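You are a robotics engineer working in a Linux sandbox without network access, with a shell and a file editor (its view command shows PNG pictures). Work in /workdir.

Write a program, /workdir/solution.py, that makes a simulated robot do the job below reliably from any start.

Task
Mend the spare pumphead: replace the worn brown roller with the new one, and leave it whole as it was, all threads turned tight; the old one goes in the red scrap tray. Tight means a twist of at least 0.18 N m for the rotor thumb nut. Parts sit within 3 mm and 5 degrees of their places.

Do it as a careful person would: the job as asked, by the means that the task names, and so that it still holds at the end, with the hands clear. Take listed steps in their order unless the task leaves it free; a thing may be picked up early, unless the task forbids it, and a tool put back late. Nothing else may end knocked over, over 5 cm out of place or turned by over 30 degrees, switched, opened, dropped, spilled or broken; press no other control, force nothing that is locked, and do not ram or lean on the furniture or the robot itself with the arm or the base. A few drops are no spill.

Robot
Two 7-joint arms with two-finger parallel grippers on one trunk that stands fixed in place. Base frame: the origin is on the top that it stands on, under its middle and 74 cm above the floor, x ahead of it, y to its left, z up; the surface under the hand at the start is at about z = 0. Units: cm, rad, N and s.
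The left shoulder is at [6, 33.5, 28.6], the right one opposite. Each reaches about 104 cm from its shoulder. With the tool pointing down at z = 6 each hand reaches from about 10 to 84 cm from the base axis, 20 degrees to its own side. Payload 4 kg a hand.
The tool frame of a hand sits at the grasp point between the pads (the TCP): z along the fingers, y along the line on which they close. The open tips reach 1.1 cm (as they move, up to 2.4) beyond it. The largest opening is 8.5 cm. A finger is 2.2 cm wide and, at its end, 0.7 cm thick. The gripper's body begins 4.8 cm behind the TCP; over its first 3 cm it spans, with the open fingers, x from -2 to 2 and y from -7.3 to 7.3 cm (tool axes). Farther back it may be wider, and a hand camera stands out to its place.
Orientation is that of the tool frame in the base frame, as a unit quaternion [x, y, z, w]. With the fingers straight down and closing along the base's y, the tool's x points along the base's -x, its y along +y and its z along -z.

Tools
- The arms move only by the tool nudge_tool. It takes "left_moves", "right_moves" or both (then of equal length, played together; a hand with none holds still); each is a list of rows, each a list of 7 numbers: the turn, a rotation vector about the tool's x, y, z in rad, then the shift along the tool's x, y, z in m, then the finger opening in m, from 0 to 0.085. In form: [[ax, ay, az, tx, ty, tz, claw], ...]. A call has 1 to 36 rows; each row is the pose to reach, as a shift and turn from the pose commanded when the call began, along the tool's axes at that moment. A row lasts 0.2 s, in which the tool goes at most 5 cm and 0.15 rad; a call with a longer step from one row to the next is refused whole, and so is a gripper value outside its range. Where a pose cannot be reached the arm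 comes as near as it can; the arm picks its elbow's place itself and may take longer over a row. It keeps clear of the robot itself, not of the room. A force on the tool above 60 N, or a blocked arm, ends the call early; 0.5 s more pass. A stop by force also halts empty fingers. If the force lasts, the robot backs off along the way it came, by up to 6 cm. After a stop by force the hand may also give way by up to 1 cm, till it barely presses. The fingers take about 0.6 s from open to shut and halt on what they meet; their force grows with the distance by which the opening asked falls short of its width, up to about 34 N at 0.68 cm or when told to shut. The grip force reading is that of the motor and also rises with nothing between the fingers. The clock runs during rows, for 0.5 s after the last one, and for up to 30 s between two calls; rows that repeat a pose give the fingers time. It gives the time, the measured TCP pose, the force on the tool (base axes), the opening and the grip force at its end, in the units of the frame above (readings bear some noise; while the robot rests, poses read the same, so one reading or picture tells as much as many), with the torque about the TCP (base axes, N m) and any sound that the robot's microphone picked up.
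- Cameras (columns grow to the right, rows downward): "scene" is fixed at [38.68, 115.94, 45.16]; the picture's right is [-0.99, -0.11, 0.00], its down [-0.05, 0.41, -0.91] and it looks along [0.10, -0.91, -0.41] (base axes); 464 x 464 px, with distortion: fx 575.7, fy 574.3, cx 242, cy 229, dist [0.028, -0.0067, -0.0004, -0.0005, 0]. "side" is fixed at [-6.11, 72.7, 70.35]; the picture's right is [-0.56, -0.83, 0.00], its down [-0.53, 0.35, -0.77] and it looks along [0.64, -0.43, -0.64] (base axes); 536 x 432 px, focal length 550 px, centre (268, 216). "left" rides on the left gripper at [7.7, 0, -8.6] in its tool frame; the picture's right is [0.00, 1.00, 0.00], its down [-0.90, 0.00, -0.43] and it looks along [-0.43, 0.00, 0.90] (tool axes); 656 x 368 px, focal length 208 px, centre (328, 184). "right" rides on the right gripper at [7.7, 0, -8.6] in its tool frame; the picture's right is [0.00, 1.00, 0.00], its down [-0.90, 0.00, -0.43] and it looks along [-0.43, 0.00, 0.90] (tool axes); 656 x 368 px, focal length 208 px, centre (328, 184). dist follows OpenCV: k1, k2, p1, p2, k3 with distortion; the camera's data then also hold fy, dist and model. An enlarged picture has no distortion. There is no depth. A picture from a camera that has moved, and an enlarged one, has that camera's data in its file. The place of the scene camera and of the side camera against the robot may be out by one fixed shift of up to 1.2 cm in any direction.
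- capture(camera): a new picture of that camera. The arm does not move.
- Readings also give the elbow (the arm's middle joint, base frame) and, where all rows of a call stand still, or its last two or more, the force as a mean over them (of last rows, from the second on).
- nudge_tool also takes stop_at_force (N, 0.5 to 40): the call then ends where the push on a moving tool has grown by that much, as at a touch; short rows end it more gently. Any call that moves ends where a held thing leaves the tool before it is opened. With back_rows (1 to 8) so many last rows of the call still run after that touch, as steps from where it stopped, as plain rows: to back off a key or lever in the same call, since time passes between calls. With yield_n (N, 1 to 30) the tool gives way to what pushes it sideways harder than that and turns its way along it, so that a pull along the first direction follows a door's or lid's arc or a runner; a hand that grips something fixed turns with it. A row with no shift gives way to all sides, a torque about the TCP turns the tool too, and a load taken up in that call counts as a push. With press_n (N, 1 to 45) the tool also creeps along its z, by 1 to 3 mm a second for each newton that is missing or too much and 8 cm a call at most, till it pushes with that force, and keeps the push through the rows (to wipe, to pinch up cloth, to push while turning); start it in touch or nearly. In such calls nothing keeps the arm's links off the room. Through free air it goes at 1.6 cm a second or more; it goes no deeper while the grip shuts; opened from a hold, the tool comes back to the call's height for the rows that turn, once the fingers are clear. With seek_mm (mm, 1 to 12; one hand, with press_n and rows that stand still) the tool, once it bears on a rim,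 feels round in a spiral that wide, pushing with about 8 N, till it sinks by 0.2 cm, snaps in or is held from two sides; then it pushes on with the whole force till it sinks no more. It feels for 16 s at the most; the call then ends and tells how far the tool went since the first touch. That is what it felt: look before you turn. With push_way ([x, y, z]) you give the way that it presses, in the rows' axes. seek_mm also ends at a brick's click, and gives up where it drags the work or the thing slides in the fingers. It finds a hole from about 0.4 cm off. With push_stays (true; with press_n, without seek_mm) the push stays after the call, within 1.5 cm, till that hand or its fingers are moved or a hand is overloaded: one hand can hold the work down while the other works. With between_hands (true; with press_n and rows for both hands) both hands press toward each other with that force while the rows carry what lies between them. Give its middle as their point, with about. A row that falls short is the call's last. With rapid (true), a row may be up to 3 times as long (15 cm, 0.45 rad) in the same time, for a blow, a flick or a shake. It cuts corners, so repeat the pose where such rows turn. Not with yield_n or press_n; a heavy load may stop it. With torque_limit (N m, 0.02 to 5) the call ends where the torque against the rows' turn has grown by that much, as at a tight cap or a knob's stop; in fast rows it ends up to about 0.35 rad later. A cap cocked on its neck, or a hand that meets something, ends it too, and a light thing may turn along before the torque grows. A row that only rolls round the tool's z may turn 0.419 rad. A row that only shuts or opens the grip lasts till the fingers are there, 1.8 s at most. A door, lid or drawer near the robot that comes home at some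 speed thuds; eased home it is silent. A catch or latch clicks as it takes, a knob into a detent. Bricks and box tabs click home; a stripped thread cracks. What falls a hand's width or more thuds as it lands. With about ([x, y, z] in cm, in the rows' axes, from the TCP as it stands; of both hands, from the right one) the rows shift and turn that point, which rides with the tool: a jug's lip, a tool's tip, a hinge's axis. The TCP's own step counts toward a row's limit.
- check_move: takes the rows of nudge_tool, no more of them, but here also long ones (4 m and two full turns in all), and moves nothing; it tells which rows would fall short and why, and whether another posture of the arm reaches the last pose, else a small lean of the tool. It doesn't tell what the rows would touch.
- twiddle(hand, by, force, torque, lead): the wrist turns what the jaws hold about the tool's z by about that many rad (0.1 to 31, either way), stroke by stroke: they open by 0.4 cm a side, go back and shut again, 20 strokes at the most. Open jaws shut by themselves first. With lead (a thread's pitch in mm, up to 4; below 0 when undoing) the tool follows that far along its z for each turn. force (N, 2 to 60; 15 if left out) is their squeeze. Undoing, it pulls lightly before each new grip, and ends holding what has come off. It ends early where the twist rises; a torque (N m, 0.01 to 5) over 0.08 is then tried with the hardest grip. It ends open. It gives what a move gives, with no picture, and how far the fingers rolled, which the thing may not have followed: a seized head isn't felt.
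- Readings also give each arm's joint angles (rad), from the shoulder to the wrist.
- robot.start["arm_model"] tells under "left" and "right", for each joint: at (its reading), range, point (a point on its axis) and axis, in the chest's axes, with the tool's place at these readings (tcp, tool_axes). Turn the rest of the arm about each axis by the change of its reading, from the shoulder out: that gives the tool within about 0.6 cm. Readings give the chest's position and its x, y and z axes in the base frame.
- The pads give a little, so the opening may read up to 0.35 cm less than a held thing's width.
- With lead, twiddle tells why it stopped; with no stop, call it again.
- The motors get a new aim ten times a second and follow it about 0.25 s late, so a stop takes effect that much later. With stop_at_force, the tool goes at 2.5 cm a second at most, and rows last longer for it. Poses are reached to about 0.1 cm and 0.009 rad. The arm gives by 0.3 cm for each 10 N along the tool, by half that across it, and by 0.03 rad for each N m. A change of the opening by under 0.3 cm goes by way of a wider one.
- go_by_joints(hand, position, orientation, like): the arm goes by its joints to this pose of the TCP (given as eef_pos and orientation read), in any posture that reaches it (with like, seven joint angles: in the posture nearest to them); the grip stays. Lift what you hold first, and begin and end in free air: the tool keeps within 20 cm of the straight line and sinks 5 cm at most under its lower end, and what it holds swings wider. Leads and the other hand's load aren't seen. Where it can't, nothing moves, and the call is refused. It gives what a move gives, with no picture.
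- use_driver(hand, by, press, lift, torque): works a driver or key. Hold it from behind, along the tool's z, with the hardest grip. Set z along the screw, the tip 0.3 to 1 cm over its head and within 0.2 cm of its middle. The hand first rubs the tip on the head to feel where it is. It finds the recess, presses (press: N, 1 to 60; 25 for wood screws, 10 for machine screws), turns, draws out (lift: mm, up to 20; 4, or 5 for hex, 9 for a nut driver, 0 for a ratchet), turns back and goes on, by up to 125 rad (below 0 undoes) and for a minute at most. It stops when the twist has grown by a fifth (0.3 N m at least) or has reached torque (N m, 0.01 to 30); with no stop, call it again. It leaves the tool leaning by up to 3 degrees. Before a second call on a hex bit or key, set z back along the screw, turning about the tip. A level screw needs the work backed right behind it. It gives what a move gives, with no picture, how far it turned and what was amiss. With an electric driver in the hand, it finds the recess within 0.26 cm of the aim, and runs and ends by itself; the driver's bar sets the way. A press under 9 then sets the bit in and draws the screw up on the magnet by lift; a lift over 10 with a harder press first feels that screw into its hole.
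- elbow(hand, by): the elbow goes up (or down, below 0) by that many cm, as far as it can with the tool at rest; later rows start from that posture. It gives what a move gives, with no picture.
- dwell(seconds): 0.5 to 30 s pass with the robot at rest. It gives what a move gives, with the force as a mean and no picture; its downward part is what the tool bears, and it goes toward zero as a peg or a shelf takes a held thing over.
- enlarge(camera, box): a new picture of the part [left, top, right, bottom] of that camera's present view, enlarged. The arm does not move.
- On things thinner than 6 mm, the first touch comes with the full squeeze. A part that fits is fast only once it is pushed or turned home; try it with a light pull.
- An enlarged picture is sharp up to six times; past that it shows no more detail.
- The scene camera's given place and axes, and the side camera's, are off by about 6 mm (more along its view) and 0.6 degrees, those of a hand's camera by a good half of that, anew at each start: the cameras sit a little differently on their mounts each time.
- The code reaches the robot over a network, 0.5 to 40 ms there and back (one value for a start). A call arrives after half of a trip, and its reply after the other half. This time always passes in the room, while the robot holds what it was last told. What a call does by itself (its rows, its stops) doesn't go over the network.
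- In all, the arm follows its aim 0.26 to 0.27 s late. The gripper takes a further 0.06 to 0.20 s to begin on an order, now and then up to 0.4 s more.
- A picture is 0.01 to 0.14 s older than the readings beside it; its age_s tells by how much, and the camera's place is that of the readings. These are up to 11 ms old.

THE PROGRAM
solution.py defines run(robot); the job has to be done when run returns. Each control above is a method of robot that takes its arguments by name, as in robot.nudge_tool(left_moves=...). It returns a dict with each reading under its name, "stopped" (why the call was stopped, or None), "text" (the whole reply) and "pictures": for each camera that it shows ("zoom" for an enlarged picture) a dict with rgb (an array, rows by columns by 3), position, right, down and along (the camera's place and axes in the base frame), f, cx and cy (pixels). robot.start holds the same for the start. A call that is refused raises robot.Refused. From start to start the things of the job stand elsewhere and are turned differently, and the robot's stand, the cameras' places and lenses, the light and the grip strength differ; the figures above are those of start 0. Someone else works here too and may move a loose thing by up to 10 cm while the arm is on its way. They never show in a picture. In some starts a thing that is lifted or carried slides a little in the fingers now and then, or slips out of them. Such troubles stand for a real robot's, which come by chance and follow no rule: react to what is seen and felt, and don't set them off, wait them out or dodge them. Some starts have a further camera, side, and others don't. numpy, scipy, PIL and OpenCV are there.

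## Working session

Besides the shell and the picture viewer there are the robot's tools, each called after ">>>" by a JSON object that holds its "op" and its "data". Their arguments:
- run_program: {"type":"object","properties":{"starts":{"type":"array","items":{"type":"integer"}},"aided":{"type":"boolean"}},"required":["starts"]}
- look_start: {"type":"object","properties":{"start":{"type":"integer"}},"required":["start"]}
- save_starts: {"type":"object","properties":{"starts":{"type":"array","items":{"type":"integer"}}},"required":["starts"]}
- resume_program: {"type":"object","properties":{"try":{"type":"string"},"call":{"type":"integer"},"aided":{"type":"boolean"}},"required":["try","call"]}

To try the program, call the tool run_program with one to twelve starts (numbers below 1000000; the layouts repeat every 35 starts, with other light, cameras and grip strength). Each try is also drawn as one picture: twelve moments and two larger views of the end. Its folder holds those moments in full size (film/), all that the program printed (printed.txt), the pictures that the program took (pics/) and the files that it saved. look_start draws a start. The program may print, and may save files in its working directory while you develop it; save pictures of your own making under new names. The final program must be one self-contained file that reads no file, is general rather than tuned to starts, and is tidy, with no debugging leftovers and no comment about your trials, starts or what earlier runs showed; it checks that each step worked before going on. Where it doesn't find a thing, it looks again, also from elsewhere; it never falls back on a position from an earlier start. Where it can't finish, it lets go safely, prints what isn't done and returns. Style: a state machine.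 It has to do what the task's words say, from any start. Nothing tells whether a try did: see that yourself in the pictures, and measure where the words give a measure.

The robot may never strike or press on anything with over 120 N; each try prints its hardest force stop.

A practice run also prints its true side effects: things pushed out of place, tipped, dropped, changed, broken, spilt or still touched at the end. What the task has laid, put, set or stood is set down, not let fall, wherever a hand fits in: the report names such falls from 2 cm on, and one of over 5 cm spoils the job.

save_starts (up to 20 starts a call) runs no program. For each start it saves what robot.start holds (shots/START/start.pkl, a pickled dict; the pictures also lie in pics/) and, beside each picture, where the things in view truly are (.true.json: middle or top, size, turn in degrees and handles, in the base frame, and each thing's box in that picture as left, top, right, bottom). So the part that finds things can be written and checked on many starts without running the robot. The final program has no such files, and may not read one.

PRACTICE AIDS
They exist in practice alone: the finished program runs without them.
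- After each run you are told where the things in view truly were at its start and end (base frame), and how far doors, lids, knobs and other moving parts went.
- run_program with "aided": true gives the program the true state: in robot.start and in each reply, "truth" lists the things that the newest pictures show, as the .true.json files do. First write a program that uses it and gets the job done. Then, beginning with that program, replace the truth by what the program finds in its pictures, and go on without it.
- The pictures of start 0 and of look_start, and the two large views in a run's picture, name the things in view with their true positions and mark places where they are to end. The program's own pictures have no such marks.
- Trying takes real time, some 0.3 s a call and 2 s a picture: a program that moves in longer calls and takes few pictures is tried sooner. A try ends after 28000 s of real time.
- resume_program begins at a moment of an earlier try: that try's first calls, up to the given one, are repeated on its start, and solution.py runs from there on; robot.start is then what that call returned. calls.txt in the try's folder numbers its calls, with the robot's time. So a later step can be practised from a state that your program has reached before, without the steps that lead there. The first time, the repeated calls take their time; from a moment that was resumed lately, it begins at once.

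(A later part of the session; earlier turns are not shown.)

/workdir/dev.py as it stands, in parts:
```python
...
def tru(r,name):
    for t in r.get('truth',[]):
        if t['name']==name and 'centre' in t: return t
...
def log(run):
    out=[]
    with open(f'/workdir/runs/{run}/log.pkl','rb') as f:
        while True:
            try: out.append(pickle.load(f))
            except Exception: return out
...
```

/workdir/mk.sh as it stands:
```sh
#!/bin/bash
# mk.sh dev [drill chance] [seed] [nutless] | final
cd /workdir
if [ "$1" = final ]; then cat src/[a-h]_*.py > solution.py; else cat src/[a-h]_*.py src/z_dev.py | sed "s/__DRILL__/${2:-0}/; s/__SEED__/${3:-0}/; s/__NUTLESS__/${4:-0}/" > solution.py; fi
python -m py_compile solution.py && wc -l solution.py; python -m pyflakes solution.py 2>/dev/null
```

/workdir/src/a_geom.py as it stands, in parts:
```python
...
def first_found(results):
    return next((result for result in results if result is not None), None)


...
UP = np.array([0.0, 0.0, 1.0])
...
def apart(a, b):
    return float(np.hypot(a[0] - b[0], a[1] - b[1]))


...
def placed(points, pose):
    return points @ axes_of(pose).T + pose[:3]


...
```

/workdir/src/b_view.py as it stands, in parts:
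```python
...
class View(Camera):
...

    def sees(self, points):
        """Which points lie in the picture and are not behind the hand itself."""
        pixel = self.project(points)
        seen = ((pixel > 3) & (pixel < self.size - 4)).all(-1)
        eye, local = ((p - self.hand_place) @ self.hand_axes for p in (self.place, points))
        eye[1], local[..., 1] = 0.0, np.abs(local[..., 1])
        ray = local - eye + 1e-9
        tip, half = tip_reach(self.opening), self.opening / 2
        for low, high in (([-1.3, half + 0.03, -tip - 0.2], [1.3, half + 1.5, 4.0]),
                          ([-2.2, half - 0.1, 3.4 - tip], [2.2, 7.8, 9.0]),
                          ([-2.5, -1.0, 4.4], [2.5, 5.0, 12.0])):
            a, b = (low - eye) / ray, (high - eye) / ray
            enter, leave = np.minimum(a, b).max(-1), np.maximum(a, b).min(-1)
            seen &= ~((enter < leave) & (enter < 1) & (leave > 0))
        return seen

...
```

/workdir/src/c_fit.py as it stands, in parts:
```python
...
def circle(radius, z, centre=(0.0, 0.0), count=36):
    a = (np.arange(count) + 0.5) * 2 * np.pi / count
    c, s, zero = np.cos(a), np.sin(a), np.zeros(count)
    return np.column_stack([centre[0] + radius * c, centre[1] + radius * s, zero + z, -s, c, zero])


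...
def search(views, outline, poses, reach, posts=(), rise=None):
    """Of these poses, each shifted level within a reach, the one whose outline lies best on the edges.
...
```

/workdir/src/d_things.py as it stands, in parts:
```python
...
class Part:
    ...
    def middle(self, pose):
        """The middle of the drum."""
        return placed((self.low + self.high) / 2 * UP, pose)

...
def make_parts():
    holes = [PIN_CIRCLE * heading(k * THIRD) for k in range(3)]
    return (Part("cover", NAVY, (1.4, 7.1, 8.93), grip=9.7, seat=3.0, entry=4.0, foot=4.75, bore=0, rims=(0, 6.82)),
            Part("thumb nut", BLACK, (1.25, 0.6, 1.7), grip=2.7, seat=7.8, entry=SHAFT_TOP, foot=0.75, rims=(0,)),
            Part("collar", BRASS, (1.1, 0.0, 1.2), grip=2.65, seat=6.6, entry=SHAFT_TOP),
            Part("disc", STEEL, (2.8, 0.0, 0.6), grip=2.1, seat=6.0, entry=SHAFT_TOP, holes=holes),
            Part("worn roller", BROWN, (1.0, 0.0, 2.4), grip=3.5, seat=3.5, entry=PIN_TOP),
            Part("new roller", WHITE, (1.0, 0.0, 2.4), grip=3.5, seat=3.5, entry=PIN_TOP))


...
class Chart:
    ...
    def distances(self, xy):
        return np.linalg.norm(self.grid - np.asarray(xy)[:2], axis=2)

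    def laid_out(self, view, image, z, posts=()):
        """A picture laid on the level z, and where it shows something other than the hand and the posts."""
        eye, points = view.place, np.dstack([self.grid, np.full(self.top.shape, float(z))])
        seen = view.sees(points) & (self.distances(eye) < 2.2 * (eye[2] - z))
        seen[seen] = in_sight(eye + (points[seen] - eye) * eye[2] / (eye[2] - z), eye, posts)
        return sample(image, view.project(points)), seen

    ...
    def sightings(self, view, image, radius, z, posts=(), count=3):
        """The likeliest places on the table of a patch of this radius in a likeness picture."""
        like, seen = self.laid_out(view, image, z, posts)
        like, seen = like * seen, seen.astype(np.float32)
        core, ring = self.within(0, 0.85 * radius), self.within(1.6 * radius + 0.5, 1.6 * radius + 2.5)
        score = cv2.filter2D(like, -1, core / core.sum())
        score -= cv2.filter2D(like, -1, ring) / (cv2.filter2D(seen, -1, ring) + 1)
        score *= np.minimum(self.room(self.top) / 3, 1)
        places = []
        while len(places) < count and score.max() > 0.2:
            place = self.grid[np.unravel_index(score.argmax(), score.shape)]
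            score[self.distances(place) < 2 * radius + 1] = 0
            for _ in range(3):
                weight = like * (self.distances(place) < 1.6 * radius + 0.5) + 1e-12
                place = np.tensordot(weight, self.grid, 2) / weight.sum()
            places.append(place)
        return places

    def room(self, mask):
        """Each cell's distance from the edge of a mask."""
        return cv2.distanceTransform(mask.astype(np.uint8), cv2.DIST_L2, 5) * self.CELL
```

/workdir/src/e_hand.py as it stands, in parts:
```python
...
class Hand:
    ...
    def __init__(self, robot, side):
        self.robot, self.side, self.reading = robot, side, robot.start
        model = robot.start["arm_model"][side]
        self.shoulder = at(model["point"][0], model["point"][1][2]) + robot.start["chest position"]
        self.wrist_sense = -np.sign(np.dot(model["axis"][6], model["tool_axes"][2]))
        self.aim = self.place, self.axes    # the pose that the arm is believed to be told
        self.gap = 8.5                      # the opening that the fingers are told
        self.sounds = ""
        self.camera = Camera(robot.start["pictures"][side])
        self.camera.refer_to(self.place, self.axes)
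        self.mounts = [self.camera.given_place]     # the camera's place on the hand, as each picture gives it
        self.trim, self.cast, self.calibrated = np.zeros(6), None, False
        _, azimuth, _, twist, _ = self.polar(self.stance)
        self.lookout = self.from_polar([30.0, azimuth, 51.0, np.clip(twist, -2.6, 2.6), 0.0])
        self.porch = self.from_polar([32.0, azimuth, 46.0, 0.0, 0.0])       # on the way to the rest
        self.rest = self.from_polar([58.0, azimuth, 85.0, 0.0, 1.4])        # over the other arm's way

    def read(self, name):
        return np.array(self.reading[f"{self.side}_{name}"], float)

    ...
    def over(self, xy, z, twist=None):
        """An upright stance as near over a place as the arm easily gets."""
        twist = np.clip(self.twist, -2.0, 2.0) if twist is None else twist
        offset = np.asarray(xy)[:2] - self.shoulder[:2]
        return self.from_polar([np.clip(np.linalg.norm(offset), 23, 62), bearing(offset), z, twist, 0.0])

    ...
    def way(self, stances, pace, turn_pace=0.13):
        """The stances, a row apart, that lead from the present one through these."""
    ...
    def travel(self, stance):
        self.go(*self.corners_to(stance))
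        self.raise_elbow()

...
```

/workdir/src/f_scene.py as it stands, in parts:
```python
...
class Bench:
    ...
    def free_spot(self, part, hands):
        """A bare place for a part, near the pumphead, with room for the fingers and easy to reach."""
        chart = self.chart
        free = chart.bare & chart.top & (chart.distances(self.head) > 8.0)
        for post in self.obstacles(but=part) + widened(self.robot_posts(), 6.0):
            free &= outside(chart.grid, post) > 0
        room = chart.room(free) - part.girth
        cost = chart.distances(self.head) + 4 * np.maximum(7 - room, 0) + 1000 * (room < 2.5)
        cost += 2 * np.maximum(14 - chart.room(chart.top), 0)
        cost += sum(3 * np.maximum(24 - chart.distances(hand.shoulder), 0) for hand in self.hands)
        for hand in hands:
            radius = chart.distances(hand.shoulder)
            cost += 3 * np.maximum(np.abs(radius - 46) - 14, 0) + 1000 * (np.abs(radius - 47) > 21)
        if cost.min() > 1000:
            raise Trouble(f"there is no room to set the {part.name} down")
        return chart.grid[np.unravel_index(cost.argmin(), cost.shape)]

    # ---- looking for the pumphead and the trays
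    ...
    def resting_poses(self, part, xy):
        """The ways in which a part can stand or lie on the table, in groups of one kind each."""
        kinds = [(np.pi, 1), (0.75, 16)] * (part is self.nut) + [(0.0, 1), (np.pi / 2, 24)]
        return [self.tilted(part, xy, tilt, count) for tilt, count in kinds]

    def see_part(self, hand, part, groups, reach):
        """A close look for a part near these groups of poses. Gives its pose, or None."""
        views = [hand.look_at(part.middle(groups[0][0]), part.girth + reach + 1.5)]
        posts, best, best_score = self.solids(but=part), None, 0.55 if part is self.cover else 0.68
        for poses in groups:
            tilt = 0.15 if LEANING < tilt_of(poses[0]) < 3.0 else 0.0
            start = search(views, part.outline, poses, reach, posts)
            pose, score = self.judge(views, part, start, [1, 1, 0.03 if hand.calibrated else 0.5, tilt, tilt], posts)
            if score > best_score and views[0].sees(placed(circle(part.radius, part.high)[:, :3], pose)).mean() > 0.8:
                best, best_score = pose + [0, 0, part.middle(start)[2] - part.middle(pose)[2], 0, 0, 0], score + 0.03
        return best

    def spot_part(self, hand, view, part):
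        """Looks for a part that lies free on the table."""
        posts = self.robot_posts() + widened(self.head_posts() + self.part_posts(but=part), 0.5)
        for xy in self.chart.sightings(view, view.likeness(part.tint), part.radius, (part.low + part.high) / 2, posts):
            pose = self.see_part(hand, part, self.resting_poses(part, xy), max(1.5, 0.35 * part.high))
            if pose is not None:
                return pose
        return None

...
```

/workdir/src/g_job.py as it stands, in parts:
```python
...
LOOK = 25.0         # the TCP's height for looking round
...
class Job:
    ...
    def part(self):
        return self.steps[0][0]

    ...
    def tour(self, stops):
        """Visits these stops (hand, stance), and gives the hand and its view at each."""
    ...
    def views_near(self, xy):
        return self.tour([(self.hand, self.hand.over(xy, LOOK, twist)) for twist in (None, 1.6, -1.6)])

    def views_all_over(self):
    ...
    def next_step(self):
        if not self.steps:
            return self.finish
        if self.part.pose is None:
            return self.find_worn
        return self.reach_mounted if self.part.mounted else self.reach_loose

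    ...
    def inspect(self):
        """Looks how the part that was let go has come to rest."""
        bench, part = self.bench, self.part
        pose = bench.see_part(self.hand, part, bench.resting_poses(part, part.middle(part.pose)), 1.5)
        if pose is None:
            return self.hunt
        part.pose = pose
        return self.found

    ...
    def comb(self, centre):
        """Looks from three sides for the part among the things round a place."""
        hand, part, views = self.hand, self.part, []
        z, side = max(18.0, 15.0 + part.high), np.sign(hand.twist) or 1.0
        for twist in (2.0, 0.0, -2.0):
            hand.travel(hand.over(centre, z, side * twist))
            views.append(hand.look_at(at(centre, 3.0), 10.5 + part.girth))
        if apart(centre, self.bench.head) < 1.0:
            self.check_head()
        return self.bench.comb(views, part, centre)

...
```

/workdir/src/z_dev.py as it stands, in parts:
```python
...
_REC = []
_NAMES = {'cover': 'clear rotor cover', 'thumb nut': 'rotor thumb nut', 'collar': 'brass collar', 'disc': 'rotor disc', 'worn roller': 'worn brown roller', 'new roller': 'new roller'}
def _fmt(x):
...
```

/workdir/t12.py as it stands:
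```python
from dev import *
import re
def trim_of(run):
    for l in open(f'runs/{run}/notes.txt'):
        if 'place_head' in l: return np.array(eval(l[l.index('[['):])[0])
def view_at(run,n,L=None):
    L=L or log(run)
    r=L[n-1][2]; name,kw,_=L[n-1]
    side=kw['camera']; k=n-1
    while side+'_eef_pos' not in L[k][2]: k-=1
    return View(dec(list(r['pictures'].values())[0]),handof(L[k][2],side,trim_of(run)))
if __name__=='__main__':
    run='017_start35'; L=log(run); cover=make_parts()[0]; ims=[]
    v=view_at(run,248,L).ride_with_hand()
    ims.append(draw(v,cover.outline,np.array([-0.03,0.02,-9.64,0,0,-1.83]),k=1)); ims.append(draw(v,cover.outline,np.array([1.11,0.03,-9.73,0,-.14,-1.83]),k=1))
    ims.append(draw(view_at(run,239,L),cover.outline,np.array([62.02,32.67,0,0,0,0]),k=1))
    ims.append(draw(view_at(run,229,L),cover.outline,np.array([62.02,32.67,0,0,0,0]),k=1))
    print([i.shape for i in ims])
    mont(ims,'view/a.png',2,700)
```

```bash
cd /workdir; awk '/== bring cover/{f=1} f' runs/022_start82/notes.txt | grep -v elbow | cut -c1-170 | head -40; cat t30.py; cat /tmp/comb_after.txt | wc -l
```

```text
 396  873.0 == bring cover right
 397  873.0    choose right [ 48.74 -28.76  12.67   1.63  -0.  ] polar [42.95 -1.61] of 24
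 397  873.0    drill at 3.91
 398  877.6   nudge_tool {} [48.74, -28.78, 20.34] F [-0.7, 0.5, 0.4] w 0.01 j7 -1.38   DRILL: the held thing left the tool
 398  877.6 !! Trouble('the right hand did not get to its place (DRILL: the held thing left the tool)')
 398  877.6 == recover cover right
 399  878.5 == hunt cover right
 403  879.5    judge cover [ 55.52 -40.13   0.4    0.     0.    -0.73] 0.05
 403  879.5    judge cover [ 57.25 -45.43   5.14  -1.48  -0.43  -0.73] 0.34
 408  886.4    judge cover [ 52.15 -37.22   0.     0.     0.    -0.73] 0.07
 408  886.4    judge cover [ 57.71 -43.47   5.14  -1.4   -0.82  -0.73] 0.23
 413  893.4    judge cover [ 52.54 -40.25   0.4    0.     0.    -0.73] 0.08
 413  893.4    judge cover [ 57.91 -45.44   5.14  -1.52  -0.47  -0.73] 0.42
 420  903.3    head [-0.03 -0.03  0.    0.    0.   -0.  ]
 420  903.3    comb cover None mid None true [57.4, -87.3, 4.8] tilt 90 cpu 83.12
 425  942.7    judge cover [ 50.7  -42.45   0.4    0.     0.    -0.73] 0.07
 425  942.7    judge cover [ 54.81 -46.68   5.08  -1.53  -0.38  -0.73] 0.34
 426  942.7    judge cover [ 50.48 -42.    -0.     0.     0.    -0.73] 0.07
 426  942.7    judge cover [ 48.32 -32.47   4.74   1.49   0.44  -0.73] 0.08
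 427  942.7    judge cover [ 51.62 -45.12   0.4    0.     0.    -0.73] 0.06
 427  942.7    judge cover [ 57.56 -43.15   5.15   0.82  -1.34  -0.73] 0.14
 431  949.4    judge cover [ 58.65 -52.56  -0.     0.     0.    -0.73] 0.04
 431  949.4    judge cover [ 55.51 -45.48   4.74   1.38   0.8   -0.73] 0.27
 432  949.4    judge cover [ 50.62 -47.64  -0.     0.     0.    -0.73] 0.07
 432  949.4    judge cover [ 58.74 -44.51   5.15   0.43  -1.49  -0.73] 0.09
 439  956.0    judge cover [ 51.21 -36.77  -0.     0.     0.    -0.73] 0.07
 439  956.0    judge cover [ 46.09 -23.78   4.74   1.35   0.8   -0.73] 0.14
 440  956.0    judge cover [ 51.78 -38.13   0.     0.     0.    -0.73] 0.06
 440  956.0    judge cover [ 52.46 -26.89   4.75   1.33  -0.78  -0.73] 0.09
 450  974.9    judge cover [ 5.71 -2.08  0.05  0.    0.   -0.73] 0.21
 450  974.9    judge cover [-2.6   0.38  4.73  0.01  1.56 -0.73] 0.27
 451  974.9    judge cover [ 49.25 -29.58   0.18   0.     0.    -0.73] 0.10
 451  974.9    judge cover [ 55.07 -38.12   4.68  -1.33  -0.8   -0.73] 0.05
 452  974.9    judge cover [ 49.01 -28.92   0.08   0.     0.    -0.73] 0.05
 452  974.9    judge cover [ 48.17 -24.77   4.81   1.58  -0.02  -0.73] 0.14
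 452  974.9 !! Trouble('the cover is nowhere to be seen')
 452  974.9 == recover cover left
 453  978.1 == hunt cover left
 460  992.0    judge cover [ 53.94 -38.53   0.4    0.     0.    -0.73] 0.07
 460  992.0    judge cover [ 58.25 -44.49   5.14  -1.52  -0.42  -0.73] 0.25
from t12 import *
# t30.py run n : replay the chart up to call n and show it
run,N=sys.argv[1],int(sys.argv[2]); L=log(run); ch=Chart(); casts={}; ims=[]
for k,(name,kw,r) in enumerate(L[:N]):
    if name=='capture':
        side=kw['camera']; j=k
        while side+'_eef_pos' not in L[j][2]: j-=1
        v=View(dec(r['pictures'][side]),handof(L[j][2],side)); v.cast=casts.setdefault(side,None) if casts.get(side) is not None else ch.cast_of(v); casts[side]=v.cast
        ch.add(v,renew=v.place[2]<45 and k>6)
        im=rgb_of(v).copy(); cv2.putText(im,str(k+1),(4,26),0,0.9,(255,255,0),2)
        m=np.dstack([ch.bare*255,ch.top*160,ch.top*0]).astype(np.uint8)[::-1,::-1]
        ims+=[im,cv2.resize(m,(656,368),interpolation=cv2.INTER_NEAREST)]
mont(ims[:16],'view/a.png',4,260)
print(L[42][2].get('text'),L[43][2].get('text'))
52
```

View /workdir/runs/022_start82/film.png

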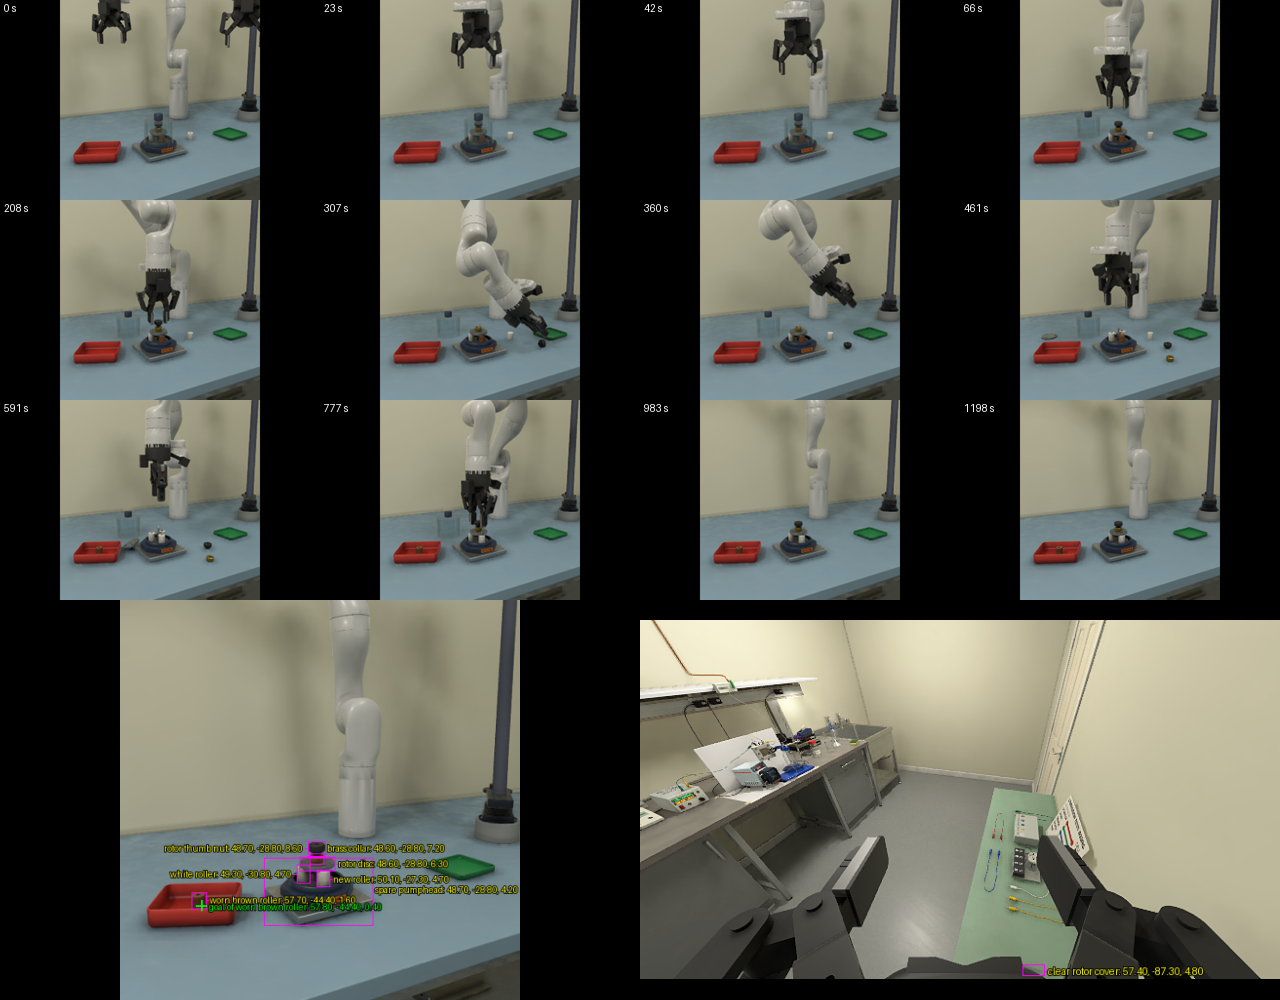

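```bash
cd /workdir; python - <<'EOF'
def sub(path, a, b):
    s = open(path).read()
    assert s.count(a) == 1, (path, a, s.count(a))
    open(path, 'w').write(s.replace(a, b))
B, H, J, S, D = 'src/b_view.py', 'src/e_hand.py', 'src/g_job.py', 'src/f_scene.py', 'src/d_things.py'
sub(B, '''    def sees(self, points):
        """Which points lie in the picture and are not behind the hand itself."""
''', '''    def sees(self, points, margin=0.0):
        """Which points lie in the picture and are not behind the hand itself, nor within a margin round it."""
''')
sub(B, '''            a, b = (low - eye) / ray, (high - eye) / ray
''', '''            a, b = (low - eye - margin) / ray, (high - eye + margin) / ray
''')
sub(D, '''        seen = view.sees(points) & (self.distances(eye) < 2.2 * (eye[2] - z))
''', '''        seen = view.sees(points, 0.25) & (self.distances(eye) < 2.2 * (eye[2] - z))
''')
sub(D, '''        return cv2.distanceTransform(mask.astype(np.uint8), cv2.DIST_L2, 5) * self.CELL
''', '''        return cv2.distanceTransform(mask.astype(np.uint8), cv2.DIST_L2, 5) * self.CELL

    def cheapest(self, cost):
        return self.grid[np.unravel_index(cost.argmin(), cost.shape)]

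    def inland(self, xy):
        """The nearest place at which a hand stays over the table, and so clear of what stands round it."""
        return self.cheapest(self.distances(xy) + 5 * np.maximum(12 - self.room(self.top), 0))
''')
sub(D, '''            place = self.grid[np.unravel_index(score.argmax(), score.shape)]
''', '''            place = self.cheapest(-score)
''')
sub(S, '''        return chart.grid[np.unravel_index(cost.argmin(), cost.shape)]
''', '''        return chart.cheapest(cost)
''')
sub(S, '''            if score > best_score and views[0].sees(placed(circle(part.radius, part.high)[:, :3], pose)).mean() > 0.8:
''', '''            rims = np.vstack([circle(part.radius, z)[:, :3] for z in (part.low, part.high)])
            if score > best_score and views[0].sees(placed(rims, pose)).mean() > 0.75:
''')
sub(S, '''    def spot_part(self, hand, view, part):
''', '''    def see_resting(self, hand, part, xy, reach):
        """The same for a part that may rest on the table in any way."""
        return self.see_part(hand, part, self.resting_poses(part, xy), reach)

    def review_neighbours(self, hand, part):
        """Looks anew at the loose parts near a part, which it may have knocked."""
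        for other in self.parts:
            if other is not part and other.pose is not None and not other.mounted and apart(other.pose, part.pose) < 15:
                other.pose = first_found([self.see_resting(hand, other, other.middle(other.pose), 3.0), other.pose])

    def spot_part(self, hand, view, part):
''')
sub(S, '''            pose = self.see_part(hand, part, self.resting_poses(part, xy), max(1.5, 0.35 * part.high))
''', '''            pose = self.see_resting(hand, part, xy, max(1.5, 0.35 * part.high))
''')
sub(J, '''        pose = bench.see_part(self.hand, part, bench.resting_poses(part, part.middle(part.pose)), 1.5)
''', '''        pose = bench.see_resting(self.hand, part, part.middle(part.pose), 1.5)
''')
sub(J, '''        return self.tour([(self.hand, self.hand.over(xy, LOOK, twist)) for twist in (None, 1.6, -1.6)])
''', '''        xy = self.bench.chart.inland(xy)
        return self.tour([(self.hand, self.hand.over(xy, LOOK, twist)) for twist in (None, 1.6, -1.6)])
''')
sub(J, '''            hand.travel(hand.over(centre, z, side * twist))
''', '''            hand.travel(hand.over(self.bench.chart.inland(centre), z, side * twist))
''')
EOF
sed -n '/def hunt/,/def finish/p' src/g_job.py
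```

```text
    def hunt(self):
        """Looks for a part that is not where it should be: round its last place first, then everywhere."""
        bench, part = self.bench, self.part
        self.use(self.main if apart(part.pose, self.main.shoulder) < 70 else self.hand)
        spot = partial(bench.spot_part, part=part)
        pose = first_found(spot(*seen) for seen in self.views_near(part.pose))
        if pose is None or bench.by_head(part, pose):
            near = first_found([pose, part.pose])
            pose = first_found([self.comb(bench.head if bench.by_head(part, near, 14.0) else near), pose])
        part.pose = self.look_for(part.name, spot, []) if pose is None else pose
        return self.found

    def comb(self, centre):
        """Looks from three sides for the part among the things round a place."""
        hand, part, views = self.hand, self.part, []
        z, side = max(18.0, 15.0 + part.high), np.sign(hand.twist) or 1.0
        for twist in (2.0, 0.0, -2.0):
            hand.travel(hand.over(self.bench.chart.inland(centre), z, side * twist))
            views.append(hand.look_at(at(centre, 3.0), 10.5 + part.girth))
        if hand is self.main and apart(centre, self.bench.head) < 1.0:
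            self.check_head()
        return self.bench.comb(views, part, centre)

    def finish(self):
```

```bash
cd /workdir; python - <<'EOF'
def sub(path, a, b):
    s = open(path).read()
    assert s.count(a) == 1, (path, a, s.count(a))
    open(path, 'w').write(s.replace(a, b))
B, H, J, S, D = 'src/b_view.py', 'src/e_hand.py', 'src/g_job.py', 'src/f_scene.py', 'src/d_things.py'
sub(S, '''    def see_resting(self, hand, part, xy, reach):
        """The same for a part that may rest on the table in any way."""
        return self.see_part(hand, part, self.resting_poses(part, xy), reach)

    def review_neighbours(self, hand, part):
        """Looks anew at the loose parts near a part, which it may have knocked."""
        for other in self.parts:
            if other is not part and other.pose is not None and not other.mounted and apart(other.pose, part.pose) < 15:
                other.pose = first_found([self.see_resting(hand, other, other.middle(other.pose), 3.0), other.pose])
''', '''    def review(self, hand, but):
        """Looks anew at the loose parts under the hand, which a falling one may have knocked."""
        for part in self.parts:
            if part is not but and part.pose is not None and not part.mounted and apart(part.pose, hand.place) < 18:
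                groups = [[part.pose]] + self.resting_poses(part, part.middle(part.pose))
                part.pose = first_found([self.see_part(hand, part, groups, 3.0), part.pose])
''')
sub(S, '''self.see_resting(hand, part, xy, max(1.5, 0.35 * part.high))''', '''self.see_part(hand, part, self.resting_poses(part, xy), max(1.5, 0.35 * part.high))''')
sub(J, '''bench.see_resting(self.hand, part, part.middle(part.pose), 1.5)''', '''bench.see_part(self.hand, part, bench.resting_poses(part, part.middle(part.pose)), 1.5)''')
sub(J, '''        spot = partial(bench.spot_part, part=part)
        pose = first_found(spot(*seen) for seen in self.views_near(part.pose))
''', '''        self.hand.travel(self.hand.over(bench.chart.inland(part.pose), LOOK))
        bench.review(self.hand, but=part)
        spot = partial(bench.spot_part, part=part)
        pose = first_found(spot(*seen) for seen in self.views_near(part.pose))
''')
EOF
./mk.sh dev 0.2 7; awk 'length > 120 {print FILENAME": "FNR}' src/[a-h]*.py
cat > t35.py <<'EOF'
# accepted looks in recorded runs: the share of both rims in sight
from t12 import *
import os
NAMES={'cover': 'clear rotor cover', 'thumb nut': 'rotor thumb nut', 'collar': 'brass collar', 'disc': 'rotor disc', 'worn roller': 'worn brown roller', 'new roller': 'new roller'}
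H={'cover':4.55,'thumb nut':.85,'collar':.6,'disc':.3,'new roller':1.2,'worn roller':1.2}
P={p.name:p for p in make_parts()}; N=0
for run in [r for r in sorted(os.listdir('runs')) if r[:3] in sys.argv[1:]]:
    L=log(run)
    for l in open(f'runs/{run}/notes.txt'):
        w=l.split()
        if len(w)<4 or not w[0].isdigit(): continue
        if w[2]=='==': state=w[3]
        if w[2]=='judge' and state in ('reach_loose','inspect','hunt','calibrate'):
            name=l[l.index('judge')+6:l.index('[')].strip(); pose=np.array(l[l.index('[')+1:l.index(']')].split(),float); sc=float(w[-1]); n=int(w[0]); part=P[name]
            if sc<(.55 if name=='cover' else .68): continue
            v=view_at(run,n,L); t=tru(L[n-1][2],NAMES[name]); err=np.linalg.norm(placed(H[name]*UP,pose)-t['centre']) if t else np.nan
            a,b=(v.sees(placed(circle(part.radius,z)[:,:3],pose)).mean() for z in (part.high,part.low)); N+=1
            if (a+b)/2<.9 or a<.8: print(run,n,state,name,sc,'err %.1f top %.2f both %.2f'%(err,a,(a+b)/2))
print(N)
EOF
python t35.py 019 021 022
```

```text
1753 solution.py
019_start68 39 calibrate new roller 0.76 err 0.2 top 0.75 both 0.38
022_start78 222 hunt thumb nut 0.81 err 104.3 top 1.00 both 0.50
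022_start78 233 hunt thumb nut 0.84 err 119.1 top 1.00 both 0.51
022_start85 28 calibrate new roller 0.99 err 0.2 top 0.78 both 0.78
022_start86 28 calibrate new roller 0.68 err 0.1 top 0.44 both 0.44
022_start86 28 calibrate new roller 1.0 err 1.0 top 1.00 both 0.50
650
```

```bash
cd /workdir; python - <<'EOF'
import re
def load(f): return {l.split()[0]+l.split()[1]+l[30:55]:l.rstrip() for l in open(f) if '|' in l}
A,B=load('/tmp/comb_before.txt'),load('/tmp/comb_after.txt')
def nums(l): return [float(x) for x in re.search(r'right (\S+) wrong (\S+) \| best err\s+(\S+) tilt\s+(\S+)',l).groups()]
for k in B:
    a,b=nums(A[k]),nums(B[k])
    if max(abs(a[0]-b[0]),0)>.05 or b[2]>.4 or a[2]>.4 or b[1]>b[0]: print(B[k][:58],'|',a,'->',b)
print(len(B))
EOF
```

```text
17/comb_156      collar       true d  0.2 z  7.2 tilt   0  | [0.85, 0.16, 0.15, 5.0] -> [0.92, 0.16, 0.13, 4.0]
21/comb_83       thumb nut    true d 10.0 z  1.3 tilt  90  | [0.44, 0.43, 0.4, 65.0] -> [0.46, 0.53, 14.63, 82.0]
22/comb_221      disc         true d 11.4 z  2.8 tilt  90  | [0.0, 0.55, 15.38, 66.0] -> [0.0, 0.55, 0.55, 81.0]
44/comb_188      disc         true d  0.1 z  6.3 tilt   0  | [0.42, 0.91, 10.49, 20.0] -> [0.42, 0.91, 10.48, 20.0]
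49/comb_158      disc         true d 10.8 z  1.1 tilt  17  | [0.61, 0.64, 21.98, 56.0] -> [0.9, 0.74, 0.21, 17.0]
50/comb_83       cover        true d  0.2 z  7.7 tilt   0  | [0.91, 0.24, 0.45, 0.0] -> [0.91, 0.76, 0.45, 0.0]
51/comb_229      collar       true d  8.9 z  1.1 tilt  90  | [0.0, 0.4, 0.59, 23.0] -> [0.5, 0.42, 0.18, 51.0]
57/comb_98       thumb nut    true d  0.1 z  9.2 tilt   0  | [0.8, 0.54, 0.18, 4.0] -> [0.88, 0.54, 0.17, 3.0]
65/comb_94       thumb nut    true d  8.7 z  0.9 tilt 180  | [0.53, 0.77, 0.6, 49.0] -> [0.53, 0.8, 0.71, 35.0]
66/comb_227      thumb nut    true d  8.1 z  1.3 tilt  90  | [0.49, 0.58, 0.75, 9.0] -> [0.57, 0.59, 0.75, 8.0]
69/comb_138      disc         true d  1.9 z  6.3 tilt  56  | [0.0, 0.36, 4.44, 67.0] -> [0.0, 0.46, 4.51, 71.0]
71/comb_274      thumb nut    true d  7.7 z  0.9 tilt 180  | [0.86, 0.55, 0.41, 19.0] -> [0.86, 0.81, 0.41, 19.0]
67/comb_207      new roller   true d  9.7 z  1.2 tilt   0  | [0.67, 0.5, 0.35, 20.0] -> [0.78, 0.5, 0.22, 8.0]
73/comb_101      collar       true d  1.3 z  7.6 tilt  92  | [0.6, 0.18, 0.14, 65.0] -> [0.76, 0.18, 0.13, 87.0]
73/comb_172      collar       true d  0.8 z  7.7 tilt  90  | [0.0, 0.6, 1.06, 86.0] -> [0.0, 0.68, 1.12, 86.0]
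57
```

```bash
cd /workdir; ./mk.sh dev 0 0; mkdir -p old/v2f; cp src/* old/v2f/
```

```text
1753 solution.py
```

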